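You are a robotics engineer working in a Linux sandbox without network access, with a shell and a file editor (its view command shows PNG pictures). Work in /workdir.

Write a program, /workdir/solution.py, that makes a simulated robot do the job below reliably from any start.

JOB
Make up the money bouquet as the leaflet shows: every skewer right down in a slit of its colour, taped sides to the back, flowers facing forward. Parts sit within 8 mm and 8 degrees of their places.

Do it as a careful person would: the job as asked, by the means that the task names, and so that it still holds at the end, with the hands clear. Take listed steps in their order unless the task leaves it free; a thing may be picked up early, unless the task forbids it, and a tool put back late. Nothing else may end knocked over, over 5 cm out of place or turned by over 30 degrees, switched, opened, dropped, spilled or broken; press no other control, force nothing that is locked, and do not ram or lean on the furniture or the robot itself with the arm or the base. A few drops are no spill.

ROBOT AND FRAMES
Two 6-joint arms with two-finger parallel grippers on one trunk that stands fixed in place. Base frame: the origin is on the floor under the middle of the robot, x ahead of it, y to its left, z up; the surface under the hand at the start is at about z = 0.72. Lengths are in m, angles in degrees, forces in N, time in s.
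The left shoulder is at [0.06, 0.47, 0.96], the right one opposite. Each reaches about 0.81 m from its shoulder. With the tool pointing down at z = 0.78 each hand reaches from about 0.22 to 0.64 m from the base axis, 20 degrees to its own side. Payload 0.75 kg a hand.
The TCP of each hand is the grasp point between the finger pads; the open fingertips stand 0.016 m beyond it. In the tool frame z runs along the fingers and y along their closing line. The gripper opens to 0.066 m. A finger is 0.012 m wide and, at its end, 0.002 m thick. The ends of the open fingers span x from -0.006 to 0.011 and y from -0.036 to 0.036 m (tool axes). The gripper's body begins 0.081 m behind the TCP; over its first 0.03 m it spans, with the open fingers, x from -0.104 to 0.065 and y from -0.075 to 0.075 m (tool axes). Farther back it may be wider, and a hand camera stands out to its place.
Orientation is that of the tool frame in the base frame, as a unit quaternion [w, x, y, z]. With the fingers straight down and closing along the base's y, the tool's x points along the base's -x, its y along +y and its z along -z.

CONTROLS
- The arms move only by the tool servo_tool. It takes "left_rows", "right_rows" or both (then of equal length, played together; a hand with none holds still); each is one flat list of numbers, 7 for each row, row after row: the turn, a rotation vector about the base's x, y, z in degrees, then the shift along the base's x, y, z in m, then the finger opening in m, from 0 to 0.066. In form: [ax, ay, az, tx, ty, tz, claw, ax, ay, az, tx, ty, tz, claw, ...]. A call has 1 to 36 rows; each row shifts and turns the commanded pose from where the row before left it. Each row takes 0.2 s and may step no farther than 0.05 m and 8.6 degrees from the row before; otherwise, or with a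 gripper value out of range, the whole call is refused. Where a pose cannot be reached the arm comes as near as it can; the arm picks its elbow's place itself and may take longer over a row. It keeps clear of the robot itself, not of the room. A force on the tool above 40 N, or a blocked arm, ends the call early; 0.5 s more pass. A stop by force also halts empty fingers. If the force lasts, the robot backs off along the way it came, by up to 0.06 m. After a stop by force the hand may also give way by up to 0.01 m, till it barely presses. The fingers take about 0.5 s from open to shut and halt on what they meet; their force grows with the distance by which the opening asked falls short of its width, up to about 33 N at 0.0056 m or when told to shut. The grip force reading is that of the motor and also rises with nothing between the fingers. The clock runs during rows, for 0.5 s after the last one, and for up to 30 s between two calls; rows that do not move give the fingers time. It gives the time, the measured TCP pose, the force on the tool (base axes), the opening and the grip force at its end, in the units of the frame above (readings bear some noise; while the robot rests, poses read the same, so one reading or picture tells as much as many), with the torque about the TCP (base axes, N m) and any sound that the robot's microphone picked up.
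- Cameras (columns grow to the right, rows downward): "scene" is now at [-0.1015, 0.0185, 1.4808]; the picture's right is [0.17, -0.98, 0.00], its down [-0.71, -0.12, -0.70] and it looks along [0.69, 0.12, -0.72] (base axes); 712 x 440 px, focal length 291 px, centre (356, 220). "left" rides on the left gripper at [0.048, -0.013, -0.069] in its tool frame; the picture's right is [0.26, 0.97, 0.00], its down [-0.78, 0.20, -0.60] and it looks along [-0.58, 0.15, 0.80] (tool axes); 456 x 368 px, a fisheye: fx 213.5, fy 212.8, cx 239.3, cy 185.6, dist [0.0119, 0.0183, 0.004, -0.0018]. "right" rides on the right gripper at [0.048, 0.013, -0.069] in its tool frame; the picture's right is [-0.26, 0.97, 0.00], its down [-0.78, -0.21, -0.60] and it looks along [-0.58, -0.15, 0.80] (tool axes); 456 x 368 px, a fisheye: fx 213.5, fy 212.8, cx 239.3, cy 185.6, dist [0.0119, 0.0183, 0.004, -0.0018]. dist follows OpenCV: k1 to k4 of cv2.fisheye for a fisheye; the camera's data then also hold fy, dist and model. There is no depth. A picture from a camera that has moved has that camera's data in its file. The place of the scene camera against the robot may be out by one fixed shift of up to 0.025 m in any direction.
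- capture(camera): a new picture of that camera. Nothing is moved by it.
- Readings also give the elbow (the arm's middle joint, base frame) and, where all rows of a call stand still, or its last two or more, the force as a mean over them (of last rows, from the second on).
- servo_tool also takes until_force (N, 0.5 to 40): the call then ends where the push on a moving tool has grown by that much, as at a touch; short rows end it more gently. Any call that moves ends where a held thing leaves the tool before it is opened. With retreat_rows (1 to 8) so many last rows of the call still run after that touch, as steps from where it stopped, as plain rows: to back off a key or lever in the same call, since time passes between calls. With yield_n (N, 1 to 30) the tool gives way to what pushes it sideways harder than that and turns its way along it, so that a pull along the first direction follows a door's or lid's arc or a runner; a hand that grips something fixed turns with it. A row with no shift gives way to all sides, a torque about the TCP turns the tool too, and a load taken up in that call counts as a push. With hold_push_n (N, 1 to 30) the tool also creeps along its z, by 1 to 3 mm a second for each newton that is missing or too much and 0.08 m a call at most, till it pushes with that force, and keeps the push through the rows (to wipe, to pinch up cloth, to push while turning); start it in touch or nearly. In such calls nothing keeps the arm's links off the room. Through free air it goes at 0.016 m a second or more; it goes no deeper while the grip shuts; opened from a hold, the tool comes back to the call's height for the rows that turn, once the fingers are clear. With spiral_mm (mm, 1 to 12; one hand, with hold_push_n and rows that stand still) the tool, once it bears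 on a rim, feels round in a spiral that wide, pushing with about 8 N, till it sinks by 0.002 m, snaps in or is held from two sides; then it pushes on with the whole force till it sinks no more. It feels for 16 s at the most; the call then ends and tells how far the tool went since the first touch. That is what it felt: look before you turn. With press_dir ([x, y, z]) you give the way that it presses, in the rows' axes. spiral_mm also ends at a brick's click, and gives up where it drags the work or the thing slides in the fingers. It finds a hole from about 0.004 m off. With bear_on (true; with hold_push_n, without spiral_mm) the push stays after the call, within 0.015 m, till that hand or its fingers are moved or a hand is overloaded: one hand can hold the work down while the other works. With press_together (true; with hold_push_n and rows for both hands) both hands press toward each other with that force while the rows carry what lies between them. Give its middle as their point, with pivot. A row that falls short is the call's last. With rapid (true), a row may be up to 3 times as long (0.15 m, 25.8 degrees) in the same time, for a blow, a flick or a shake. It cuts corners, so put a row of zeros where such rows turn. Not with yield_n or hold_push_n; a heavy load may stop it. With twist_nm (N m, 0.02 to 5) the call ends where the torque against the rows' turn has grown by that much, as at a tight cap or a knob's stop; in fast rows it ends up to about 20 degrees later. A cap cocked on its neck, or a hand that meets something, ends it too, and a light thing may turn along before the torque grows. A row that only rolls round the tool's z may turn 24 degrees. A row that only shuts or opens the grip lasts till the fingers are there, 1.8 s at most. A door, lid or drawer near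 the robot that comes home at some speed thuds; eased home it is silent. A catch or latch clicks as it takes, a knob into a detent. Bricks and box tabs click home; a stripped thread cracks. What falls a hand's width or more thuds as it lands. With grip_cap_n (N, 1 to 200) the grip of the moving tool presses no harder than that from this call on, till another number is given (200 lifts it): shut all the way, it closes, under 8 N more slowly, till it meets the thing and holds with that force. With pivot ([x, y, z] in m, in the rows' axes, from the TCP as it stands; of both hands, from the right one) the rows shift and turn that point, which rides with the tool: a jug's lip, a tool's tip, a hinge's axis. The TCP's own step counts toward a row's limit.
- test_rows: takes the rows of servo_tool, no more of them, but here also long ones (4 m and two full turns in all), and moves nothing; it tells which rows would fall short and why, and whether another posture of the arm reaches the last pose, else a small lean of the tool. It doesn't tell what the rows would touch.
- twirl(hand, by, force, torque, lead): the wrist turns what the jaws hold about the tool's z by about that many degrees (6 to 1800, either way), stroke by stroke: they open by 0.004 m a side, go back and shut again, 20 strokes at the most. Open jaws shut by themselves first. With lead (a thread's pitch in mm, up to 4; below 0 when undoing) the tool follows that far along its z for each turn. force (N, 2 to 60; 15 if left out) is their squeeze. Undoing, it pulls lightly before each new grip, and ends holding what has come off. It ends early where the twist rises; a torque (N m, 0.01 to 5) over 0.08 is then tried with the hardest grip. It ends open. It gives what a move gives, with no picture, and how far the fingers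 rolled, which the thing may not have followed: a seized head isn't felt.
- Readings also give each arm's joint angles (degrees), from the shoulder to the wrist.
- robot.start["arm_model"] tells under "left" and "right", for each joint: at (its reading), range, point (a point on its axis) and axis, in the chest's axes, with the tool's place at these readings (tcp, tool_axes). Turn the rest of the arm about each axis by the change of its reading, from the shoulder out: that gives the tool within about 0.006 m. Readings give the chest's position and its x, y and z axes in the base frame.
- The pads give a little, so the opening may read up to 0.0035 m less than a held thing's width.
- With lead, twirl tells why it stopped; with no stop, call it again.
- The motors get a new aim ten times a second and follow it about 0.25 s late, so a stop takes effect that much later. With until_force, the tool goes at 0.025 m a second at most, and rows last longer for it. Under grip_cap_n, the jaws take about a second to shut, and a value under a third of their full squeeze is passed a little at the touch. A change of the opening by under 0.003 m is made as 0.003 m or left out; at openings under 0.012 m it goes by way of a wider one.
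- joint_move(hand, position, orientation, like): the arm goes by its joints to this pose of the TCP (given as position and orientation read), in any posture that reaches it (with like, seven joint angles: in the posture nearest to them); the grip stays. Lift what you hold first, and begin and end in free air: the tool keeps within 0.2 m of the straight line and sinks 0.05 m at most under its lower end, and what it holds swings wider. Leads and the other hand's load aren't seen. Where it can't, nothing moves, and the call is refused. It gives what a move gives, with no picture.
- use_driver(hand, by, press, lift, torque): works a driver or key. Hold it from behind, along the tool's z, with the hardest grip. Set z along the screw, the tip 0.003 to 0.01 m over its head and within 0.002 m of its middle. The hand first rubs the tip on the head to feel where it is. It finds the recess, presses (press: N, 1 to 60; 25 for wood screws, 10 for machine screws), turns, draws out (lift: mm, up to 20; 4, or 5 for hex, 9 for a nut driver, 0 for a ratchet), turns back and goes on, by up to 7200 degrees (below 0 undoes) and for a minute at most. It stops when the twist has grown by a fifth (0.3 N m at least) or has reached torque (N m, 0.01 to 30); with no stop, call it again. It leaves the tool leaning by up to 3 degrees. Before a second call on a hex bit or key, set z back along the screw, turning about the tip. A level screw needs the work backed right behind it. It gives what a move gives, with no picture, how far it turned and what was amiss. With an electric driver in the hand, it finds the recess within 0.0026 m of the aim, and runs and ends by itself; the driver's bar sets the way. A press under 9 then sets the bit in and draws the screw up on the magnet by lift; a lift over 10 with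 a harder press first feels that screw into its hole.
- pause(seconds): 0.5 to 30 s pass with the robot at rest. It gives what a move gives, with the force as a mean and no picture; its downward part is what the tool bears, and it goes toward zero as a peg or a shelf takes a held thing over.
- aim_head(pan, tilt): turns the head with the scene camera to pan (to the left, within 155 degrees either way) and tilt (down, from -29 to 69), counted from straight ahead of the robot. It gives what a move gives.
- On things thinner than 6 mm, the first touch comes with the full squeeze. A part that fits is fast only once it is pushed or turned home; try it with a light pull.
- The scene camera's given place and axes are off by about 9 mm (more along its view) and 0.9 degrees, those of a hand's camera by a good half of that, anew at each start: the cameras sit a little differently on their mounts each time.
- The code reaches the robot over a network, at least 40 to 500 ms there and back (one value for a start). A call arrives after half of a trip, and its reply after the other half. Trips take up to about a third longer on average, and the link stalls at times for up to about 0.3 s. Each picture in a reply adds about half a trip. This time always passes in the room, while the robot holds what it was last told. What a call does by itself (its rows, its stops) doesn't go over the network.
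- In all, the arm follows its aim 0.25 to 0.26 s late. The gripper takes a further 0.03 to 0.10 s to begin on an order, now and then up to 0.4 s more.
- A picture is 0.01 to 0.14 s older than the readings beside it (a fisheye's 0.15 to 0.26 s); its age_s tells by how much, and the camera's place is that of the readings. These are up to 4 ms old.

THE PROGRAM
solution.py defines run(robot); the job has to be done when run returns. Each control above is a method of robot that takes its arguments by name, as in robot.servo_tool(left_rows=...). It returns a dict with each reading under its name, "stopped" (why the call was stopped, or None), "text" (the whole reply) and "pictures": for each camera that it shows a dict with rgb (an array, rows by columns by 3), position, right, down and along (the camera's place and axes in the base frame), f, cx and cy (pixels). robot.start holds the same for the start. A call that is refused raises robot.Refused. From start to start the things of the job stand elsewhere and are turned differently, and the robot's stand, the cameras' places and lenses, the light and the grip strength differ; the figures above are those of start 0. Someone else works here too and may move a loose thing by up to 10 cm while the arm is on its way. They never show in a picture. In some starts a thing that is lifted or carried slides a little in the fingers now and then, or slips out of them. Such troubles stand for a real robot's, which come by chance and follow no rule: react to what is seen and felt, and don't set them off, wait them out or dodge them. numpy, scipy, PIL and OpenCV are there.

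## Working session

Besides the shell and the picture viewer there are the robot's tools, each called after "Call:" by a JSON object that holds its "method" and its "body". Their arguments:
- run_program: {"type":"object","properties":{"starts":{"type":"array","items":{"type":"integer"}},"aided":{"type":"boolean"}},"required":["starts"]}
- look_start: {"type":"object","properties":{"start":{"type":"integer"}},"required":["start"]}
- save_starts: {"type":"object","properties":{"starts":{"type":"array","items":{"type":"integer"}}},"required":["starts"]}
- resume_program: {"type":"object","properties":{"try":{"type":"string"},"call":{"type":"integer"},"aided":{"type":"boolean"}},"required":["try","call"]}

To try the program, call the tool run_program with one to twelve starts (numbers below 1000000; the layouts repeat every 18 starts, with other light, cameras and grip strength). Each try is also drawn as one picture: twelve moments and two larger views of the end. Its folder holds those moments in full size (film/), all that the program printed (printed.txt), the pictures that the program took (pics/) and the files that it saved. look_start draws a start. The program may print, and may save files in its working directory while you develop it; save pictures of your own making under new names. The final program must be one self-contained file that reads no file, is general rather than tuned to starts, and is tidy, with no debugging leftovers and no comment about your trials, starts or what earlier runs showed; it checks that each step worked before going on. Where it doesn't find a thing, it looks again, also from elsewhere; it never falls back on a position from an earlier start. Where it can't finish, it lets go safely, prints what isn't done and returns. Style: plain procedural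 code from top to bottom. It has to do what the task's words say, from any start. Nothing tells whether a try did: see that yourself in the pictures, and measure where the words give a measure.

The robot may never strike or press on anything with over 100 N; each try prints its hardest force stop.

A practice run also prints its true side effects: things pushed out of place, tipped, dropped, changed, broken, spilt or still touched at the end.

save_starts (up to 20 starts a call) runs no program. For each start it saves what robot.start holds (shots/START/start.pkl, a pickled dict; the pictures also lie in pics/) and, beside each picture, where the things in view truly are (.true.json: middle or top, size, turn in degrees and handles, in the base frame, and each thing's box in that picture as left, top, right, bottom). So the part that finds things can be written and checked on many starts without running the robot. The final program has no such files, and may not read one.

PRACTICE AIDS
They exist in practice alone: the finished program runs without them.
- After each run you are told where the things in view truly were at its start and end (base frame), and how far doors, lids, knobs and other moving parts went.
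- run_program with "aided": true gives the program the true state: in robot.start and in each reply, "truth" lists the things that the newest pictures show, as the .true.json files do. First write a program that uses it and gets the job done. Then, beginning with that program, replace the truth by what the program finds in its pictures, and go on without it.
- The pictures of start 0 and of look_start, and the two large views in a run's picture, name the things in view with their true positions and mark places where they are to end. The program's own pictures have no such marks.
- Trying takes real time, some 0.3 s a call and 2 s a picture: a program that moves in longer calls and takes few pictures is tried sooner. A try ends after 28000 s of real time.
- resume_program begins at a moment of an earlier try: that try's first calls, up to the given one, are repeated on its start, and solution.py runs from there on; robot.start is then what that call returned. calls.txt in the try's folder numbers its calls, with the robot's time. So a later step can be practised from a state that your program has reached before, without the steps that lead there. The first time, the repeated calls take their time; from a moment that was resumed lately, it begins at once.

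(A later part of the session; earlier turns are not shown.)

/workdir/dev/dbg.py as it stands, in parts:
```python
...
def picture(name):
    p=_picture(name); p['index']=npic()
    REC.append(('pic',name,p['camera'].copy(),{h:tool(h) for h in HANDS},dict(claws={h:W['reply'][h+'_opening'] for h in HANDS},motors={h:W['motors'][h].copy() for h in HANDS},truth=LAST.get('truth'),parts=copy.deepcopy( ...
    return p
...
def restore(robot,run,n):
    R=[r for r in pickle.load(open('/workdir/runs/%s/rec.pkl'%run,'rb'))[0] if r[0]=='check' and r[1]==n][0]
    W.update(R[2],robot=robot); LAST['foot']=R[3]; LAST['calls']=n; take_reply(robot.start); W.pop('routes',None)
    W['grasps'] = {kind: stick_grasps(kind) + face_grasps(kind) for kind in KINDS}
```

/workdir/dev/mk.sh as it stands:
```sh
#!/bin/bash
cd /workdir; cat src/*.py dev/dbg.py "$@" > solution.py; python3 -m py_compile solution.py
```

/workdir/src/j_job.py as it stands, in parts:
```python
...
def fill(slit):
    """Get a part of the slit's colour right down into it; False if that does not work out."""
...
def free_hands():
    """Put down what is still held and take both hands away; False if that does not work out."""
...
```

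```bash
cd /workdir && cat src/e_route.py
```

```text
# ---------------------------------------------------------------- choosing grasps

POKE_GAP = 0.003
FINGER_END = np.array([0.0035, 0, 0.016])


def stick_grasps(kind):
    """Ways to pinch a skewer's edges. Each has the tool's pose in the part's frame and the opening to come with."""
    found, own_body = [], obstacles(part_boxes(kind, np.eye(4))[1:])
    for count, height in enumerate(np.arange(KINDS[kind][2] - 0.012, 0.015, -0.0025)):
        for heading, pitch, roll in product((0, 180), range(-60, 61, 5), (0, 180)):
            front = heading == roll == 0 and 15 <= pitch <= 50 and height > 0.04 and (count < 10 or count % 2)
            G = frame(aimed(heading, pitch, roll), (0, 0, height)) @ frame(p=(0, 0, -0.008))
            if (front or pitch % 20 == count % 4 == 0) and hand_clearance('left', [G], own_body, 0.006) > 0.002:
                found.append({'G': G, 'claw': 0.022, 'style': 'front' if front else 'edge', 'height': height})
    return found


def face_grasps(kind):
    """Ways to pinch a body's faces."""
    _, length, body, width, thickness = KINDS[kind]
    found, rim = [], 0.033 if kind in PACKETS else 0.02
    for height in np.linspace(length - rim, body + rim, int((length - body - 2 * rim + 0.04) / 0.045) + 1):
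        for angle, roll in product(range(-30, 211, 15), (0, 180)):
            R = aimed(90, angle, roll)
            if abs(R[2, 2]) < 0.75 or height > length - 0.04:
                spot = STICK_HALF[0] - thickness / 2, -R[1, 2] * max(width / 2 - rim, 0), height
                found.append({'G': frame(R, spot) @ frame(p=(0, 0, -0.005)), 'claw': thickness + 0.022, 'style': 'face',
                              'height': height})
    return found


def tip_grasps(kind, heading, tight=False):
    """Ways to pinch a lying skewer with the very fingertips. Some come askew: the pads then turn it square.

    For a tight spot there are many more of them, and they make do with a short run-up and no room to spare.
    """
    skews = [(slew, 0) for slew in (range(-35, 36, 5) if tight else (0, 15, -15, 32, -32))] + [(0, 18), (0, -18)]
    found, heights = [], np.arange(0.015, KINDS[kind][2] - 0.016, 0.005 if tight else 0.008)
    for height, pitch, roll in product(heights, range(-40, 41, 5 if tight else 10), (0, 180)):
        R, at = aimed(heading, pitch, roll), frame(p=(0, 0, height))
        corner = max([(x, 0, 0.016) for x in (-0.003, 0.01)], key=lambda end: (R @ end)[0] * np.sign(R[0, 2]))
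        G = frame(R, np.array([STICK_HALF[0] * np.sign(R[0, 2]), 0, height]) - R @ corner)
        for slew, tilt in skews:
            found.append({'G': G, 'claw': 0.022, 'style': 'tips', 'height': height, 'tight': tight,
                          'skew': at @ frame(spin(0, slew) @ spin(2, tilt)) @ inverse(at),
                          'cost': 2 - abs(R[0, 2]) + abs(slew) / 50 + abs(tilt) / 18})
    return found


def rim_grasps(kind, heading):
    """Ways to take a lying daisy across its round head, with the fingertips just clear of what it lies on."""
    _, length, _, width, thickness = KINDS[kind]
    found, stem, down = [], obstacles(part_boxes(kind, np.eye(4))[:1]), aimed(heading, 0)[:, 2]
    middle = np.array([STICK_HALF[0] - thickness / 2, 0, length - width / 2])
    for around, pitch, roll in product(range(0, 360, 15), (5, 20, 32, 44, 55), (0, 180)):
        R = spin(0, around) @ aimed(heading, pitch, roll)
        slant = R[:, 2] * (0, 1, 1)
        G = frame(R, middle + 0.01 * slant + (thickness / 2 - 0.0025 - 0.0065 * norm(slant)) * down) @ frame(p=-FINGER_END)
        if hand_clearance('left', [G], stem, width) > 0.008:
            found.append({'G': G, 'claw': width + 0.02, 'style': 'rim', 'height': middle[2], 'cost': 1 + (pitch / 60) ** 2})
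    return found


def pokes(kind):
    """Ways to lay the nearly shut fingers across the top of a thick body, POKE_GAP above it."""
    found, length, body = [], KINDS[kind][1], obstacles(part_boxes(kind, np.eye(4)))
    for heading, pitch, roll in product(range(-40, 41, 20), (20, 35, 50), (0, 180)):
        G = frame(aimed(heading, pitch, roll), (0.002, 0, length + 0.03)) @ frame(p=-FINGER_END)
        for _ in range(4):
            G = shifted(G, UP * (POKE_GAP - hand_clearance('left', [G], body, 0.004)))
        found.append({'G': G, 'claw': 0.004, 'style': 'poke', 'height': length, 'cost': abs(heading) / 100 + abs(pitch - 35) / 100})
    return found


def squared_up(part, grasp):
    """A part's pose once a grasp has closed on it."""
    return pose_of(part) @ grasp.get('skew', np.eye(4))


def approach(grasp, T):
    """The direction in which the tool comes to pose T."""
    return {'tips': -UP, 'rim': -UP, 'poke': -T[:3, :3] @ grasp['G'][2, :3]}.get(grasp['style'], T[:3, 2])


def backed(T, by):
    return T @ frame(p=(0, 0, -by))


def raised(T, by):
    return T @ frame(p=(0, 0, by))


def strain(hand, q):
    """How awkward a posture is: near the end of a joint's range, stretched, or with a nearly straight wrist."""
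    motor = q - W['offset'][hand]
    slack = np.r_[motor - JOINT_LOW, JOINT_HIGH - motor, abs(motor[4]) - LEAST_BEND]
    return np.maximum(0.2 - slack, 0).sum() * 3 + max(0.8 - q[2], 0)


def manage(hand, poses, scene, claw, least):
    """The arm's best way through some tool poses: a cost and the first posture, or None."""
    ways = []
    for bend in (1, -1):
        path = []
        for T in poses:
            path.append(posture(hand, T, bend))
            if path[-1] is None:
                break
        if path[-1] is not None and abs(np.diff(path, axis=0)).max(initial=0) < 1:
            room = clearance(hand, path, scene, claw).min()
            if room > least:
                swing = 0.4 * effort(hand, path[0]) + 0.15 * (bend * joints(hand)[4] < 0) if held(hand) else 0
                ways.append((max(strain(hand, q) for q in path) + 0.002 / (room - least + 0.002) + swing, path[0]))
    return min(ways, key=first, default=None)


def first(entry):
    return entry[0]


def slit_frame(slit):
    _, x, y, back, left = SLITS[slit]
    return W['plate'] @ frame(spin(1, back) @ spin(0, -left), (x / 1000, y / 1000, 0))


def before_slit(slit):
    """Where a part waits before it goes to its slit."""
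    return shifted(raised(slit_frame(slit), 0.03), W['plate'][:3, 0] * -0.02)


def by_body(grasp):
    return grasp['style'] in ('face', 'rim')


def loose(grasp):
    """The opening at which the fingers just let go."""
    return grasp['claw'] - 0.013 if by_body(grasp) else 0.014


# A skewer that is held near its point finds its slit far more surely than one held by the body.
STYLE_COST = {'front': 0, 'edge': 0.6, 'tips': 3, 'face': 3, 'rim': 6}


def way_in(part, slit, hand, grasp, scene):
    """Cost, waiting posture and the depth to which this grasp can put the part into the slit; or None."""
    S, G, claw = slit_frame(slit), grasp['G'], loose(grasp)
    room = 0.001 if grasp.get('real') else 0.004
    for depth in (0.035, 0.031, 0.027, 0.023, 0.02, 0.017)[:6 if grasp.get('real') else 5]:
        low = raised(S, -depth) @ G
        if hand_clearance(hand, [low, backed(low, 0.012), backed(low, 0.025)], scene, claw) > room:
            way = manage(hand, [before_slit(slit) @ G, S @ G, low, backed(low, 0.05)], scene, claw - 0.008, room - 0.003)
            return way and (way[0] + 35 * (0.035 - depth) + 5 * grasp['height'] + STYLE_COST[grasp['style']], way[1], depth)
    return None


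def run_up(grasp):
    return 0.015 if grasp.get('tight') else 0.028


def first_move(part, grasp):
    """The move once a part is taken: down its own slit, out of the rack along the skewer, else straight up."""
    if part['slit'] is not None:
        return part['pose'][:3, 2] * (part['sunk'] - SLIT_DEPTH - 0.002)
    return part['pose'][:3, 2] * (part['sunk'] + 0.018) if part['sunk'] else UP * (run_up(grasp) + 0.002)


def way_to(part, hand, grasp, scene):
    """Cost and first posture of coming up to a standing or lying part by a grasp; or None."""
    from_above, least = grasp['style'] in ('tips', 'rim'), -0.003 if grasp.get('tight') else 0.001
    pose = squared_up(part, grasp)
    T = pose @ grasp['G']
    poses = [shifted(T, -by * approach(grasp, T)) for by in ((1.25 * run_up(grasp), 0.007) if from_above else (0.055, 0.022, 0))]
    if solve(hand, T, 1) is None or hand_clearance(hand, poses[1:], scene, grasp['claw']) < least:
        return None
    way = manage(hand, poses + [shifted(T, first_move(part, grasp))], scene, grasp['claw'], least)
    if not way or not from_above:
        return way
    # Only the fingertips may come right down, and the body needs room to be turned square.
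    palm, body = hand_balls(hand, grasp['claw'])[18:], part_balls(part['kind'], shifted(pose, UP * 0.007))
    room, body = (distance(apply(T, palm[:, :3]), scene) - palm[:, 3]).min(), body[body[:, 3] > 0.003]
    cost = 200 * max(0.005 - room, 0) + 100 * max((body[:, 3] - distance(body[:, :3], scene)).max(), 0)
    return (way[0] + cost, way[1]) if room > least else None


def ways_to(part, tight=False):
    """Cost, hand and grasp of the ways to take a part, best first. Those like ones that have failed cost more."""
    kind, scene, ways = part['kind'], surroundings(without=part), []
    if part['sunk']:
        more = pokes(kind) if part['slit'] is not None and KINDS[kind][4] > 0.01 else []
    else:
        heading = 180 * (part['pose'][2, 0] > 0)
        more = tip_grasps(kind, heading, tight) + (rim_grasps(kind, heading) if 'daisy' in kind else [])
    for hand, grasp in product(HANDS, W['grasps'][kind] + more):
        way = way_to(part, hand, grasp, scene)
        if way:
            failed = sum(norm(gap(grasp['G'], tried['G']) * np.repeat([0.04, 1], 3)) < 0.02 for tried in part['tried'])
            ways.append((way[0] + 0.5 * failed + grasp.get('cost', 0), hand, grasp))
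    return sorted(ways, key=first) if len(ways) > 3 or tight or part['sunk'] else ways_to(part, tight=True)


def hands_apart(giver, gives, takes):
    """The least gap between the hands while one grasp gives way to another."""
    a, b = hand_balls(giver, gives['claw']), hand_balls(OTHER[giver], takes['claw'])
    return min((cdist(apply(backed(gives['G'], out), a[:, :3]), apply(backed(takes['G'], come), b[:, :3])) - a[:, 3:] - b[:, 3]).min()
               for out, come in ((0, 0), (0, 0.03), (0, 0.06), (0.03, 0), (0.06, 0)))


def meeting(part, giver, gives, takes, tries=250):
    """A place over the table to pass a part on: a cost, the part's pose, the giver's and the taker's posture."""
    taker, scene, best = OTHER[giver], surroundings(without=part), None
    balls, middle = part_balls(part['kind'], np.eye(4)), frame(p=(0, 0, -KINDS[part['kind']][1] / 2))
    for attempt in range(tries):
        if best and attempt % 2:
            H = best[1] @ nudge(RANDOM.normal(size=6) * np.repeat([0.15, 0.015], 3))
        else:
            hand, G = (giver, gives['G']) if attempt % 4 else (taker, takes['G'])
            R = aimed(-SIDE[hand] * RANDOM.uniform(0, 90), RANDOM.uniform(-10, 80), RANDOM.uniform(-180, 180)) @ G[:3, :3].T
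            H = frame(R, RANDOM.uniform((0.27, -0.15, 0.87), (0.5, 0.15, 1.08))) @ middle
        give, take = H @ gives['G'], H @ takes['G']
        a = manage(giver, [give, backed(give, 0.06)], scene, gives['claw'], 0.02)
        b = a and manage(taker, [backed(take, 0.06), take], scene, takes['claw'], 0.02)
        if not b or (distance(apply(H, balls[:, :3]), scene) - balls[:, 3]).min() < 0.025:
            continue
        centre = apply(inverse(W['plate']) @ H, -middle[:3, 3])
        cost = a[0] + b[0] + 3 * max(centre[2] - 0.1, 0) + 5 * max(-0.13 - centre[0], 0) + 0.2 * (1 - H[2, 2])
        if centre[0] > -0.175 and (best is None or cost < best[0]):
            arms = [arm_balls(hand, q, 0.04) for hand, q in ((giver, a[1]), (taker, posture(taker, take, np.sign(b[1][4]))))]
            gaps = cdist(arms[0][0][0], arms[1][0][0]) - arms[0][1][:, None] - arms[1][1]
            if min(gaps[:10].min(), gaps[:, :10].min()) > 0.03:
                best = cost, H, a[1], b[1]
    return best


# A route is a cost and a chain of grasps: the hands take turns, and the last grasp puts the part into its slit.
PASS_COST = 0.8


def straight_in(part, slit, hand, grasp, scene):
    """The route, if any, on which a hand keeps its grasp."""
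    way = way_in(part, slit, hand, grasp, scene)
    return [(way[0], [grasp])] if way else []


def passed_on(hand, grasp, routes, count, limit=np.inf):
    """The first few routes on which a grasp gives way to one of these routes of the other hand."""
    found = []
    for cost, chain in routes:
        if len(found) == count or cost + PASS_COST > limit:
            break
        apart = hands_apart(hand, grasp, chain[0])
        if apart > (0.004 if grasp.get('real') else 0.007):
            found.append((cost + PASS_COST + 0.003 / (apart - 0.002), [grasp] + chain))
    return found


def routes_into(part, slit):
    """Each hand's routes into a slit, best first."""
    if W.get('routes', [None])[0] != slit:
        scene, grasps = surroundings(without=part), W['grasps'][part['kind']]
        stages = [{hand: sorted(sum((straight_in(part, slit, hand, grasp, scene) for grasp in grasps), []), key=first)[:20]
                   for hand in HANDS}]
        for _ in range(2):
            stages.append({hand: sorted(sum((passed_on(hand, grasp, stages[-1][OTHER[hand]], 1) for grasp in grasps[::3]), []),
                                        key=first) for hand in HANDS})
        W['routes'] = slit, {hand: sorted(sum((stage[hand] for stage in stages), []), key=first) for hand in HANDS}
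    return W['routes'][1]


def onward(part, slit, hand, grasp, count, limit=np.inf):
    """The routes from a grasp into a slit, best first."""
    return sorted(straight_in(part, slit, hand, grasp, surroundings(without=part))
                  + passed_on(hand, grasp, routes_into(part, slit)[OTHER[hand]], count, limit), key=first)


def workable(part, hand, chain):
    """Whether there is a place for each passing on in a chain of grasps."""
    for gives, takes in zip(chain, chain[1:]):
        if not meeting(part, hand, gives, takes, 100):
            return False
        hand = OTHER[hand]
    return True


def best_pick(part, slit):
    """The cost, hand and chain of grasps with which to pick a part up for a slit; or None."""
    ways, options = ways_to(part), []
    for cost, hand, grasp in sorted(sum(([way for way in ways if way[1] == hand][:60] for hand in HANDS), []), key=first):
        limit = min(options, key=first, default=[np.inf])[0] + 1 - cost
        options += [(cost + more, hand, chain) for more, chain in onward(part, slit, hand, grasp, 4, limit)[:3]]
    return next((option for option in sorted(options, key=first)[:25] if workable(part, *option[1:])), None)
```

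```bash
cd /workdir && cat src/i_handle.py && cat dev/dbg.py
```

```text
# ---------------------------------------------------------------- handling

GENTLE_GRIP, LIGHT_GRIP = 15, 6


def touch_down(hand):
    """Lower the fingertips till they rest lightly on what is under them."""
    height = tool(hand)[2, 3]
    for count in range(1, 8):
        creep(hand, UP * -0.002)
        if tool(hand)[2, 3] > height - 0.002 * count + 0.005:
            return


def close_on(part, hand, grasp, lightly=False):
    """Come up to a part and take hold of it; gives the part's pose in the tool's frame."""
    T = squared_up(part, grasp) @ grasp['G']
    heading, short = approach(grasp, T), 0.005 * (grasp['style'] == 'tips')
    stops = (run_up(grasp) - short) * np.array([0.79, 0.5, 0.21])
    if (not glide(hand, shifted(T, -run_up(grasp) * heading))
            or norm(home_in(hand, shifted(T, -short * heading), heading, stops)) > 0.005):
        raise Trouble('the hand met something')
    if grasp['style'] == 'poke':
        return inverse(tool(hand)) @ raised(pose_of(part), POKE_GAP)
    if short:
        touch_down(hand)
    before, soft = squared_up(part, grasp), by_body(grasp) and KINDS[part['kind']][4] > 0.01
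    grip(hand, 0.0, grip_cap_n=LIGHT_GRIP if lightly else GENTLE_GRIP if soft else 200)
    if grip(hand, 0.0) < (0.003 if soft else -1 if by_body(grasp) else 0.0015):
        raise Trouble('the fingers closed on nothing')
    # The pads square the part up and centre it between them.
    hold = inverse(tool(hand)) @ before
    squared = nudge([*np.cross(hold[:3, :3] @ grasp['G'][:3, 1], (0, 1, 0)), 0, 0, 0])[:3, :3] @ hold[:3, :3]
    spot = apply(grasp['G'], (0, 0, 0.007))
    return frame(squared, apply(hold, spot) * (1, 0, 1) - squared @ spot)


def let_go(hand, opening, by):
    """Open the fingers and draw them back."""
    grip(hand, opening, grip_cap_n=200)
    for share in (1, 0.5):
        path = straight(hand, joints(hand), backed(tool(hand), by * share))
        if path:
            follow(hand, path, 0.012, learn=0.3)
            return


def take(part, hand, grasp, lightly=False):
    """Take hold of a part that stands or lies."""
    part['tried'].append(grasp)
    grip(hand, grasp['claw'], grip_cap_n=200)
    way = way_to(part, hand, grasp, surroundings(without=part))
    if not way:
        raise Trouble('the grasp is out of reach')
    travel(hand, way[1])
    if not part['sunk'] and in_view(part, hand) and not glance(part, hand):
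        raise Trouble('it is no longer where it was')
    try:
        part.update(hold=close_on(part, hand, grasp, lightly), hand=hand, last_hand=hand, grasp=grasp)
    except Trouble:
        let_go(hand, grasp['claw'], 0.04)
        raise


# Tilts and twists, in degrees, that free a jammed skewer, and the force along it meanwhile.
SHAKES = [(0, 0, 0), (0, 0, 0), (0, 1.5, 3), (0, -1.5, -3), (2, 0, 0), (-2, 0, 0), (0, 3, -3), (0, -3, 3)]
SHAKE_FORCE = 5


def slide(part, mouth, goal):
    """Move a held part along a slit till its point is at height goal over the mouth, or it jams; gives the height."""
    hand, shakes, stalled = part['hand'], list(SHAKES), False
    height = apply(inverse(mouth), pose_of(part)[:3, 3])[2]
    sign = np.sign(goal - height)
    while shakes and (goal - height) * sign > 0.0015:
        step = sign * 0.003 if stalled else np.clip(goal - height, -0.009, 0.013)
        aim = mouth @ nudge([*np.radians(shakes[0]), 0, 0, 0]) @ frame(p=(0, 0, height + step))
        path = straight(hand, joints(hand), aim @ inverse(part['hold']))
        if path:
            follow(hand, path, 0.005, learn=0, force=stalled * sign * SHAKE_FORCE * mouth[:3, 2])
        before, height = height, apply(inverse(mouth), pose_of(part)[:3, 3])[2]
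        stalled = (height - before) * sign < 0.002
        if stalled:
            shakes = shakes[1:] if abs(goal - height) > 0.0065 else []
    return height


def ease_off(hand):
    """Stop pushing."""
    follow(hand, [joints(hand)], learn=0)


def pick_up(part, hand, grasp):
    take(part, hand, grasp)
    mouth, depth = raised(pose_of(part), part['sunk']), part['sunk']
    if not depth:
        glide(hand, shifted(tool(hand), first_move(part, grasp)), 0.006, learn=0)
    elif slide(part, mouth, 0.018) < 0.005:
        slide(part, mouth, -depth)
        ease_off(hand)
        part['hand'] = None
        let_go(hand, grasp['claw'], 0.04)
        raise Trouble('the skewer sticks in the rack')
    part['sunk'] = 0


def as_held(part):
    return dict(part['grasp'], G=inverse(part['hold']), real=True)


def measure_held(part, by_plate=False):
    """Measure how a part sits in the hand; a part that is gone is forgotten."""
    hand = part['hand']
    if examine(part, OTHER[hand], 0.005, 0.06, by_plate):
        return
    still_gripped = by_body(part['grasp']) or W['reply'][hand + '_opening'] > 0.0015
    if still_gripped and (find_in_hand(part) or find_in_hand(part)):
        raise Trouble('it has moved in the fingers')
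    forget(part)
    raise Trouble('it is no longer in the hand')


def pass_on(part, takes):
    """Pass a part to the other hand, which is to take it by this grasp."""
    giver, taker = part['hand'], OTHER[part['hand']]
    place = meeting(part, giver, as_held(part), takes)
    if not place:
        raise Trouble('no place to pass it on')
    park(taker)
    travel(giver, place[2])
    grip(taker, takes['claw'], grip_cap_n=200)
    measure_held(part)
    T = pose_of(part) @ takes['G']
    way = manage(taker, [backed(T, 0.06), T], surroundings(without=part), takes['claw'], 0.01)
    if not way or hands_apart(giver, as_held(part), takes) < 0.002:
        raise Trouble('the grasp is out of reach')
    travel(taker, way[1])
    try:
        hold, opening = close_on(part, taker, takes), part['grasp']['claw']
    except Trouble:
        let_go(taker, takes['claw'], 0.06)
        raise
    part.update(hand=taker, last_hand=taker, hold=hold, grasp=takes)
    let_go(giver, opening, 0.06)
    park(giver)


def tip_in(slit, part):
    """The skewer's point in the slit's frame."""
    return (inverse(slit_frame(slit)) @ pose_of(part))[:3, 3]


def over(part, slit, spot):
    """The tool's pose that holds a skewer parallel to a slit, with its point at this spot of the slit's frame."""
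    return slit_frame(slit) @ frame(p=spot) @ inverse(part['hold'])


def line_up(part, slit, aim):
    """Bring the point close over a slit's mouth and measure it there against the marks; False if it is not seen."""
    hand = part['hand']
    glide(hand, over(part, slit, (*aim, 0.02)))
    home_in(hand, over(part, slit, (*aim, 0.009)), -slit_frame(slit)[:3, 2], (0.005,), part['hold'][:3, 3], 0.0015)
    return examine(part, OTHER[hand], 0.002, 0.025, by_plate=True, fine=0.0007)


def peck(part, slit, aim):
    """Lower the point into the mouth under a light push, each time that it is well centred; False if it stays outside."""
    hand, S, lag = part['hand'], slit_frame(slit), 0
    tip = tip_in(slit, part)
    for count in range(16):
        miss = aim - tip[:2]
        if lag or tip[2] < 0.005 and (abs(miss) < np.array([0.0007, 0.0009]) * (1 + 0.1 * count)).all():
            step = np.r_[0.5 * miss * (tip[2] > 0), -0.003]
        else:
            step = np.r_[0.7 * miss, np.clip(0.0035 - tip[2], -0.003, 0.002 * (tip[2] < 0.002))]
        if not lag:
            note_trim(hand)
            pressed_from = tip[:2]
        creep(hand, S[:3, :3] @ step, part['hold'][:3, 3], rotvec(S[:3, :3] @ pose_of(part)[:3, :3].T) * 0.7 * (count == 0))
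        before, tip = tip, tip_in(slit, part)
        if lag or step[2] == -0.003 and tip[2] < 0.002:
            lag = max(lag + tip[2] - before[2] + 0.003, 1e-6)
        if tip[2] < -0.006 or lag > (0.0055 if norm(tip[:2] - pressed_from) > 0.0018 else 0.012):
            break
    return tip[2] < -0.0045


def gone_in(part, slit):
    """Push a skewer on that seems to have found its slit; whether it is really in."""
    hold = part['hold']
    depth = -slide(part, slit_frame(slit), -0.017)
    if depth < 0.0095:
        return False
    part.update(sunk=depth, slit=slit, pose=raised(slit_frame(slit), -depth))
    if by_body(part['grasp']):
        # A body may have turned in the fingers instead.
        ease_off(part['hand'])
        seen = examine(part, OTHER[part['hand']], 0.003, 0.04, by_plate=True, fine=0.0015) and runs_into(slit, pose_of(part))
        part['hold'] = hold
        return seen
    return True


def push(part, depth):
    """Push a held part down its slit, as far as depth or till it stops; then ease off and let go."""
    hand, S = part['hand'], slit_frame(part['slit'])
    if by_body(part['grasp']):
        grip(hand, 0.0, grip_cap_n=LIGHT_GRIP)
    depth = min(-slide(part, S, -depth - 0.003 * (depth > SLIT_DEPTH)), SLIT_DEPTH)
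    ease_off(hand)
    part.update(pose=raised(S, -depth), hand=None, sunk=depth)
    let_go(hand, loose(part['grasp']), 0.05)


ASIDE = np.array([(0, 0), (0, 0), (0, 0), (1.5, 0), (-1.5, 0), (0, 2), (0, -2), (0, 0)]) / 1000


def put_in(part, slit):
    """Put a held part into a slit, with the other hand's camera looking on."""
    hand, S = part['hand'], slit_frame(slit)
    way = way_in(part, slit, hand, as_held(part), surroundings(without=part))
    park(OTHER[hand])
    travel(hand, way[1])
    grip(OTHER[hand], 0.04, grip_cap_n=200)
    W['bound_for'][hand] = [solve(hand, over(part, slit, (0, 0, -way[2])), np.sign(way[1][4]))]
    measure_held(part, by_plate=True)
    for aside in ASIDE:
        way = way_in(part, slit, hand, as_held(part), surroundings(without=part))
        if not way:
            raise Trouble('the slit is out of reach')
        # A leaning slit's mouth is wider on the side that it leans to.
        aim = aside + (0, 0.0016 * np.sin(np.radians(SLITS[slit][4])))
        try:
            seen = line_up(part, slit, aim)
            entered = seen and peck(part, slit, aim) and gone_in(part, slit)
        except Trouble:
            if part['hand'] and tip_in(slit, part)[2] < 0.02:
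                slide(part, S, 0.025)
                part.update(sunk=0, slit=None)
            raise
        doubtful = part['sunk'] or not seen
        # A skewer that cannot be drawn back is in the slit after all.
        if entered or slide(part, S, 0.025 if doubtful else 0.016) < 0.005:
            part.update(sunk=max(-tip_in(slit, part)[2], 0.001), slit=slit)
            push(part, way[2])
            return
        part.update(sunk=0, slit=None)
        if doubtful:
            measure_held(part, by_plate=True)
    raise Trouble('the skewer does not find its slit')


def press_home(part):
    """Push a part on that is not right down, by a light grip or from on top."""
    ways = ways_to(part)
    if not ways:
        raise Trouble('it cannot be reached to press it home')
    _, hand, grasp = min(ways, key=lambda way: way[0] + 7 * way[2]['height'])
    park(OTHER[hand])
    take(part, hand, grasp, lightly=True)
    push(part, SLIT_DEPTH + 0.002)


def put_down(part):
    """Let go of a held part as low over a free spot of the table as the arm can bring it."""
    hand, claw, options = part['hand'], part['grasp']['claw'], []
    scene, load = surroundings(hand, without=part), load_of(hand)
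    balls = np.vstack([load, hand_balls(hand, claw)])
    for _ in range(1500):
        R = aimed(*RANDOM.uniform((-90, 30, -180), (90, 90, 180)))
        middle, lowest = R @ load[:, :3].mean(0), (balls[:, :3] @ R[2] - balls[:, 3]).min()
        spot = apply(W['plate'], (*RANDOM.uniform((-0.18, -0.15), (-0.11, 0.15)), 0.008 - TABLE_DROP))
        q = posture(hand, frame(R, spot - (*middle[:2], lowest)), RANDOM.choice((1, -1)))
        if q is not None and clearance(hand, q, scene, claw, load)[0] > 0.006:
            options.append((middle[2] - lowest, q))
    if not options:
        raise Trouble('there is no room to put it down')
    park(OTHER[hand])
    travel(hand, min(options, key=first)[1])
    forget(part)
    let_go(hand, claw, 0.06)


# ---- development wrappers
import builtins, pickle, time, copy
np.set_printoptions(precision=1, suppress=True, linewidth=200)
LAST={}; T0=time.time(); LIMIT=1e9
LOGF=open('log.txt','w'); REC=[]
def log(*a): builtins.print(*a,file=LOGF,flush=True)
def print(*a): log('!!',*a,'t',W['reply']['time'],'pic',npic()-1,'call',LAST.get('calls'))
def npic(): return sum(r[0]=='pic' for r in REC)
class Enough(Exception): pass
_follow=follow
def follow(hand,path,step=0.03,**o):
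    b=joints(hand); ok=_follow(hand,path,step,**o); r=W['reply']
    REC.append(('move',hand,b,path[-1],W['command'][hand],W['motors'][hand],W['way'][hand].copy(),W['offset'][hand].copy(),r[hand+'_force'],r[hand+'_torque'],ok))
    T=forward(hand,path[-1])
    if W.get('verbose',0) or not ok: log('  mv',hand[0],'t',r['time'],'to',T[:3,3]*1000,'err',(tool(hand)[:3,3]-T[:3,3])*1000,np.degrees(rotvec(tool(hand)[:3,:3]@T[:3,:3].T)),'F',r[hand+'_force'],'w',r[hand+'_opening'],'' if ok else 'STOP')
    return ok
_picture=picture
def picture(name):
    p=_picture(name); p['index']=npic()
    REC.append(('pic',name,p['camera'].copy(),{h:tool(h) for h in HANDS},dict(claws={h:W['reply'][h+'_opening'] for h in HANDS},motors={h:W['motors'][h].copy() for h in HANDS},truth=LAST.get('truth'),parts=copy.deepcopy(W.get('parts')),plate=W.get('plate'),time=W['reply']['time'],call=LAST['calls'])))
    return p
def dump(): pickle.dump((REC,{k:v for k,v in W.items() if k not in('robot','reply','grasps')}),open('rec.pkl','wb'))
class Spy:
    def __init__(s,r): s.r=r; s.start=r.start; s.Refused=r.Refused
    def call(s,k,a):
        if time.time()-T0>LIMIT: raise Enough()
        try: return getattr(s.r,k)(**a)
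        except s.Refused as e: log('REFUSED',k,str(e)[:300]); raise
    def __getattr__(s,k):
        def f(**a):
            r=s.call(k,a); LAST['calls']=LAST.get('calls',0)+1
            if k=='capture':
                LAST['truth']=r.get('truth')
                for t in LAST['truth'] or []:
                    if t['name'].startswith('wrapped'): LAST.setdefault('foot',t['centre'])
            if r.get('sound'): log('SOUND',r.get('time'),r['sound'],'call',LAST['calls'])
            if r.get('stopped') or any('out of reach' in x for x in r): log('STOPPED',r.get('time'),k,r.get('stopped'),[r[x] for x in r if 'out of reach' in x],'call',LAST['calls'])
            return r
        return f
real_run=run
def run(robot):
    try: experiment(Spy(robot))
    except Enough: log('time limit')
    except Exception:
        import traceback; log(traceback.format_exc())
    finally: checkpoint('end'); dump()
NAMES={'banknote':'note','yellow w':'wafers','green cr':'crackers','purple sweet on':'sweet','black ow':'owl','blue gre':'greeting','red silk':'red daisy','orange s':'orange daisy'}
def kind_of(t): return next((v for k,v in NAMES.items() if t['name'].startswith(k) and 'carton' not in t['name']),None)
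def frame_off():
    f=LAST.get('foot'); return W['plate'][:3,3]-(f[0]-0.049,f[1],0.797) if f is not None else np.zeros(3)
def middle(kind): _,L,b,w,th=KINDS[kind]; return np.array((0.0012-th/2,0,L/2))
def nearest_truth(part):
    tr=[t for t in (LAST.get('truth') or []) if kind_of(t)==part['kind']]; c=apply(pose_of(part),middle(part['kind']))
    return min(tr,key=lambda t:norm(t['centre']-c),default=None)
def vs_truth(part):
    t=nearest_truth(part); T=pose_of(part)
    if not t: return 'no truth'
    return 'true-est %s tilt %d/%.0f yaw %d'%((t['centre']+frame_off()-apply(T,middle(part['kind'])))*1000,t['tilt'],np.degrees(np.arccos(T[2,2])),t['yaw'])
def true_in_slit(part,slit):
    t=nearest_truth(part)
    return 'TRUE %s tilt %d/%.0f'%((apply(inverse(slit_frame(slit)),t['centre']+frame_off())-middle(part['kind']))*1000,t['tilt'],np.degrees(np.arccos(slit_frame(slit)[2,2]))) if t else ''
def gname(g):
    G=g['G']; z=G[:3,2]
    if g['style']=='rim': return 'rim(%s,k%.0f,p%.0f,%s)'%('face' if z[0]>0 else 'back',np.degrees(np.arctan2(z[1],-z[2])),np.degrees(np.arcsin(np.clip(np.hypot(z[1],z[2]),0,1))),'u' if G[0,0]*z[0]>0 else 'f')
    return '%s(s%.0f,%s%.0f,%s)'%(g['style'],g['height']*1000,'p' if g['style']!='face' else 'a',np.degrees(np.arctan2(-z[2],z[0] if g['style']!='face' else z[1])),('u' if G[2,0]<0 else 'f')+skname(g))
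def skname(g): return '' if 'skew' not in g or g.get('real') else '<%.0f,%.0f>'%tuple(np.degrees(rotvec(g['skew'][:3,:3]))[[0,2]])
def checkpoint(tag=''):
    n=LAST.get('calls',0); REC.append(('check',n,copy.deepcopy({k:v for k,v in W.items() if k not in('robot','reply','grasps')}),copy.deepcopy(LAST.get('foot')))); log('CHECK',n,tag,'t',W['reply']['time'],'real %.0f cpu %.0f'%(time.time()-T0,time.process_time()),'pic',npic())
def wrap(name,after=None,before=None):
    f=globals()[name]
    def g(*a,**k):
        if before: before(*a,**k)
        r=f(*a,**k)
        if after: after(r,*a,**k)
        return r
    globals()[name]=g
wrap('find_stick',lambda r,pic,T,kind,span,reach,swing: REC.append(('find',pic['index'],pic['camera'].copy(),T.copy(),kind,span,reach,swing,r)) or FITS.append('' if r else '%dx'%pic['index']))
FITS=[]
def after_fit(r,kind,T,s,*a):
    d=gap(T,r[0]); LAST['fit']='rot %s tip %s sd %.1f %.1f %s'%(np.degrees(d[:2]),d[3:]*1000,r[1]*1000,r[2]*1000,''.join(str(len(ways)) for _,ways in s))
wrap('fit_stick',after_fit)
def fresh_fit(*a,**k): FITS.clear(); LAST['fit']=''; LAST['p0']=npic()
wrap('examine',lambda r,part,hand,*a,**k: log('  examine',hand[0],r,'pic %d-%d'%(LAST['p0'],npic()-1),*filter(None,FITS),LAST['fit'],vs_truth(part)),fresh_fit)
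wrap('glance',lambda r,part,hand,*a,**k: log('  glance',hand[0],r,'pic',npic()-1,LAST['fit'],vs_truth(part)),fresh_fit)
wrap('seen_depth',lambda r,part,hand,eyes: log('  depth',hand[0],r and round(r*1000,1),'pic',npic()-1,LAST['fit'],true_in_slit(part,part['slit'])),fresh_fit)
wrap('grip',lambda r,hand,o,**k: o<0.001 and not k and log('  grip',hand[0],r,W['reply'][hand+'_gripper_force']))
TIPS=[]
wrap('tip_in',lambda r,slit,part: TIPS.append(r*1000))
wrap('peck',lambda r,part,slit,aim: log('  enter',r,*[t-np.r_[aim,0]*1000 for t in TIPS],'call',LAST['calls']),lambda *a: TIPS.clear())
wrap('gone_in',lambda r,part,slit: log('  in_mouth',r,'call',LAST['calls'],true_in_slit(part,slit) if by_body(part['grasp']) and part['sunk'] else ''))
GL=[]
wrap('follow',lambda r,hand,*a,**k: held(hand) and GL.append(pose_of(held(hand))[:3,3]))
wrap('slide',lambda r,part,mouth,goal: log('  slide to %.0f:'%(goal*1000),*['%.0f'%(apply(inverse(mouth),p)[2]*1000) for p in GL],'aside',apply(inverse(mouth),pose_of(part)[:3,3])[:2]*1000),lambda *a: GL.clear())
wrap('step_aside',None,lambda hand: log('  step_aside',hand[0],'call',LAST['calls']))
wrap('home_in',lambda r,hand,*a,**k: norm(r)>0.002 and log('  home',hand[0],r*1000))
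wrap('best_pick',lambda r,part,slit: log(' PICK',part['kind'],r and (r[1],round(float(r[0]),1),' > '.join(map(gname,r[2])))))
wrap('pass_on',None,lambda part,takes: log(' PASS',part['hand'][0],gname(as_held(part)),'>',gname(takes),'call',LAST['calls']))
wrap('put_in',None,lambda part,slit: log(' PUT',part['hand'][0],gname(as_held(part)),'call',LAST['calls']))
wrap('take',None,lambda part,hand,grasp,lightly=False: lightly and log(' PRESS',hand[0],gname(grasp),'call',LAST['calls']))
wrap('find_in_hand',lambda r,part: log('  find_in_hand',r,vs_truth(part)))
wrap('loose_parts',lambda r,pics,kind: log('  loose',kind,len(pics),*['%.2f %s'%(q,(apply(T,(0,0,0.1))-W['plate'][:3,3])*1000) for q,T in r[:2]],'pic',npic()-1))
wrap('settle_pose',lambda r,pics,kind,T: log('  settle',r is not None and ('down' if r[2,0]>0 else 'UP','roll %.0f body %.2f'%(np.degrees(np.arcsin(r[2,1])),body_match(kind,r,pics,True)),vs_truth(dict(kind=kind,hand=None,pose=r)))))
wrap('add_part',lambda r,kind,T,sunk: log('  add',kind,(T[:3,3]-W['plate'][:3,3])*1000))
wrap('survey',lambda r,p: log('racks',*[np.r_[apply(inverse(W['plate']),T[:3,3])-h,apply(inverse(W['plate']),T[:3,3])+h][[0,1,3,4]]*1000 for T,h in W['racks']]),lambda p: log('plate',W['plate'][:3,3]*1000,'off',frame_off()*1000,len(p),'offsets',*[np.degrees(W['offset'][h]) for h in HANDS]))
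wrap('fill',lambda r,slit: log('SLIT',slit,'done' if r else 'FAILED'),lambda slit: checkpoint('slit %d'%slit))
_by=by_joints
def by_joints(hand,q):
    b=joints(hand); t=W['reply']['time']; ok=_by(hand,q)
    if not ok or abs(joints(hand)-q).max()>0.04: log('  jm',hand[0],ok,'%.1fs'%(W['reply']['time']-t),np.degrees(q-b),'err',np.degrees(joints(hand)-q),W['reply']['stopped'])
    return ok
def restore(robot,run,n):
    R=[r for r in pickle.load(open('/workdir/runs/%s/rec.pkl'%run,'rb'))[0] if r[0]=='check' and r[1]==n][0]
    W.update(R[2],robot=robot); LAST['foot']=R[3]; LAST['calls']=n; take_reply(robot.start); W.pop('routes',None)
    W['grasps'] = {kind: stick_grasps(kind) + face_grasps(kind) for kind in KINDS}
```

```bash
cd /workdir && cat > dev/y7.py <<'E'
LIMIT=20000
def experiment(robot):
    restore(robot,'042_start115',1164); fill(11); free_hands(); picture('scene')
E
bash dev/mk.sh dev/y7.py
```

```text
(no output)
```

Call:
{"method": "resume_program", "body": {"try": "042_start115", "call": 1164, "aided": true}}

```text
start 115: the program ran to its end; ended at 3001 s after 317 calls; force stops 1, the hardest at 40 N; side effects: none; picture: runs/046_start115/film.png
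truly, at the start (base frame, m): banknote on a skewer middle [0.392, 0.205, 0.849], turned -90.0 degrees; banknote on a skewer middle [0.452, 0.25, 0.849], turned -90.0 degrees; banknote on a skewer middle [0.512, 0.205, 0.849], turned -90.0 degrees; banknote on a skewer middle [0.572, 0.25, 0.849], turned -90.0 degrees; banknote on a skewer middle [0.632, 0.205, 0.849], turned -90.0 degrees; yellow wafers on a skewer middle [0.628, -0.255, 0.82], turned -90.0 degrees; green crackers on a skewer middle [0.588, -0.33, 0.809], turned -90.0 degrees; purple sweet on a skewer middle [0.548, -0.255, 0.818], turned -90.0 degrees; blue greeting on a skewer middle [0.514, -0.33, 0.792], turned -90.0 degrees; black owl on a skewer middle [0.474, -0.255, 0.798], turned -90.0 degrees; red silk daisy middle [0.443, 0.011, 0.728], turned -178.0 degrees; orange silk daisy middle [0.695, -0.213, 0.728], turned -29.0 degrees; wrapped foot with marked slits middle [0.585, -0.03, 0.868], turned -90.0 degrees; pink thank-you topper middle [0.476, 0.406, 0.78], turned -90.0 degrees; purple sweet carton middle [0.37, 0.41, 0.755], turned -90.0 degrees
truly, at the end (base frame, m): banknote on a skewer middle [0.592, -0.031, 0.885], turned -90.0 degrees; banknote on a skewer middle [0.584, 0.017, 0.881], turned -87.0 degrees; banknote on a skewer middle [0.584, -0.075, 0.881], turned -93.0 degrees; banknote on a skewer middle [0.575, 0.059, 0.872], turned -83.0 degrees; banknote on a skewer middle [0.575, -0.118, 0.872], turned -97.0 degrees; yellow wafers on a skewer middle [0.532, -0.03, 0.859], turned -90.0 degrees; green crackers on a skewer middle [0.53, 0.027, 0.843], turned -90.0 degrees; purple sweet on a skewer middle [0.53, -0.088, 0.852], turned -90.0 degrees; blue greeting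 on a skewer middle [0.503, -0.013, 0.828], turned -92.0 degrees; black owl on a skewer middle [0.502, -0.056, 0.833], turned -85.0 degrees; red silk daisy middle [0.503, 0.026, 0.816], turned -101.0 degrees; orange silk daisy middle [0.503, -0.085, 0.815], turned -78.0 degrees; purple sweet carton middle [0.37, 0.48, 0.755], turned -90.0 degrees; pink thank-you topper middle [0.476, 0.406, 0.78], turned -90.0 degrees; purple sweet carton middle [0.37, 0.41, 0.755], turned -90.0 degrees; purple sweet carton middle [0.37, 0.55, 0.755], turned -90.0 degrees
```

```bash
cd /workdir && cut -c1-200 runs/046_start115/log.txt
```

```text
CHECK 1164 slit 11 t 2371.9 real 1 cpu 1 pic 0
  examine r True pic 0-3 rot [-0.1 -0. ] tip [-0.7 -0.5 -5. ] sd 1.2 0.5 3333 true-est [ 4.2 -0.1 -0.5] tilt 90/90 yaw -29
 PICK orange daisy ('right', 8.2, 'tips(s55,p-30,f<20,0>) > edge(s18,p-160,u) > face(s100,a75,u)')
  grip r 0.0 25.7
!! orange slit: the fingers closed on nothing t 2431.6 pic 3 call 1196
  examine r True pic 4-8 rot [-13.1  -0. ] tip [ 0.3 -4.4  0.1] sd 1.5 5.0 22222 true-est [-8.1  4.7 -0.3] tilt 90/90 yaw -6
 PICK orange daisy ('right', 8.3, 'tips(s45,p-35,u<25,0>) > edge(s18,p-120,f) > face(s100,a75,u)')
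  step_aside r call 1211
  step_aside r call 1213
  grip r 0.0 25.6
!! orange slit: the fingers closed on nothing t 2508.4 pic 8 call 1231
  examine r True pic 9-12 rot [-9. -0.] tip [ 0.1 -7.2  3.3] sd 1.1 0.8 2333 true-est [ 1.3  0.6 -0.2] tilt 90/90 yaw -6
 PICK orange daisy ('right', 9.2, 'tips(s35,p-35,u<35,0>) > edge(s68,p-180,u) > face(s100,a75,u)')
  step_aside r call 1246
  step_aside r call 1248
  grip r 0.0 25.9
!! orange slit: the fingers closed on nothing t 2591.2 pic 12 call 1268
  examine r True pic 13-15 rot [10.1  0. ] tip [-1.3 -0.8 -2.9] sd 1.0 0.8 333 true-est [ 4.6  0.8 -1.4] tilt 90/90 yaw -17
 PICK orange daisy ('right', 8.8, 'tips(s30,p-30,f<35,0>) > edge(s68,p-180,u) > face(s100,a75,u)')
  glance r True pic 16 rot [-0. -0.] tip [ 0.  -0.1  0. ] sd 1.5 1.5 2 true-est [ 4.5  0.8 -1.4] tilt 90/90 yaw -17
STOPPED 2637.7 servo_tool stopped in row 1 (right hand): the force on the tool passed its limit at 40 N (the readings are from after the stop); the commanded pose is now the measured one [] call 1295
  grip r 0.0 25.7
!! orange slit: the fingers closed on nothing t 2643.4 pic 16 call 1299
  examine r True pic 17-18 rot [ 5.2 -0.1] tip [ 0.6 -3.2 -2.1] sd 0.8 0.8 23 true-est [ 1.9  1.6 -0.9] tilt 90/90 yaw -22
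 PICK orange daisy ('right', 9.9, 'tips(s30,p-30,f<35,0>) > edge(s68,p-180,u) > face(s100,a75,u)')
  glance r True pic 19 rot [-0. -0.] tip [ 0.1 -0.7  0. ] sd 1.5 1.5 2 true-est [ 1.3  1.8 -0.9] tilt 90/90 yaw -22
  grip r 0.0 25.6
!! orange slit: the fingers closed on nothing t 2682.2 pic 19 call 1324
  examine r False pic 20-23 20x 22x 23x rot [-0.1  0. ] tip [ -0.5 -16.8   2.1] sd 2.2 1.1 3 true-est [ 26.3 -14.2  -0.9] tilt 90/90 yaw -36
!! orange slit: it is not where it was t 2698.4 pic 23 call 1335
  loose orange daisy 0 pic 23
  loose orange daisy 3 0.13 [ 207.1 -145.3  -64. ] 0.03 [ 190.9 -177.2  -16. ] pic 26
  loose orange daisy 3 0.13 [ 231.1 -137.5  -76. ] 0.13 [ 198.9 -169.3  -52. ] pic 29
  settle ('UP', 'roll 0 body 0.36', 'true-est [ 2.2 -1.4  0.8] tilt 90/90 yaw -36')
  add orange daisy [ 158.3 -227.   -76.6]
  examine r True pic 30-31 rot [ 0.1 -0. ] tip [-1.4  0.4 -2.4] sd 0.7 0.6 33 true-est [ 3.9  0.4 -0.7] tilt 90/90 yaw -36
 PICK orange daisy ('right', 9.2, 'tips(s25,p-35,f<15,0>) > edge(s58,p-180,u) > face(s100,a75,u)')
  glance r True pic 32 rot [-0. -0.] tip [ 0.  -0.1  0. ] sd 1.5 1.5 2 true-est [ 3.9  0.4 -0.7] tilt 90/90 yaw -36
  grip r 0.0046 33.3
 PASS r tips(s25,p-36,f) > edge(s68,p-180,u) call 1382
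  step_aside r call 1382
  examine l True pic 33-34 rot [0.5 2.3] tip [0.5 0.7 2.3] sd 0.5 0.6 23 true-est [ 3.6 -0.2  0.2] tilt 57/56 yaw 14
  grip l 0.0048 32.7
 PASS l edge(s68,p180,u) > face(s100,a60,f) call 1402
  examine r True pic 35-37 rot [0.  0.1] tip [ 0.7 -0.5 -2.7] sd 0.4 0.8 223 true-est [ 1.7 -0.2  1.7] tilt 16/16 yaw 31
  grip r 0.0147 12.8
 PUT r face(s100,a60,f) call 1423
  examine l True pic 38-41 rot [-1.   0.1] tip [-2.1  1.5  0.4] sd 1.0 0.9 3333 true-est [ 4.2 -1.5  0.4] tilt 38/38 yaw -80
  examine l True pic 42-43 rot [ 0.  -0.1] tip [ 0.6 -0.4  0. ] sd 0.5 1.0 33 true-est [ 3.1 -1.   1. ] tilt 40/40 yaw -79
  enter True [0.6 0.6 8.8] [ 0.5 -0.4  7. ] [-1.7 -0.4  2.9] [-0.5 -0.3  2.8] [-0.1 -0.5  0.3] [ 0.4  0.3 -2.7] [-0.2 -0.5 -5.9] [-0.1  0.2 -8.4] call 1453
  slide to -17: -18 aside [1.  0.5]
  jm l True 1.0s [ 3.3  0.5  1.1  9.  11.8 14.5] err [ 0.1 -0.4 -0.5  5.4 -0.2 -6. ] None
  examine l True pic 44-45 rot [0.2 1.4] tip [-1.5 -1.1  0. ] sd 0.5 3.0 22 true-est [ 3.8  1.3 -1.3] tilt 39/39 yaw -80
  in_mouth True call 1462 TRUE [  4.3   0.2 -20.4] tilt 39/39
  slide to -38: -29 -39 aside [-0.   1.2]
  depth r None pic 46  TRUE [  1.9  -1.2 -34.1] tilt 41/39
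  depth r 34.4 pic 47 rot [ 0.6 -0.3] tip [0.4 0.7 0. ] sd 3.0 3.0 2 TRUE [  1.9  -1.2 -34.1] tilt 41/39
SLIT 11 done
CHECK 1481 end t 3000.6 real 655 cpu 91 pic 49
```

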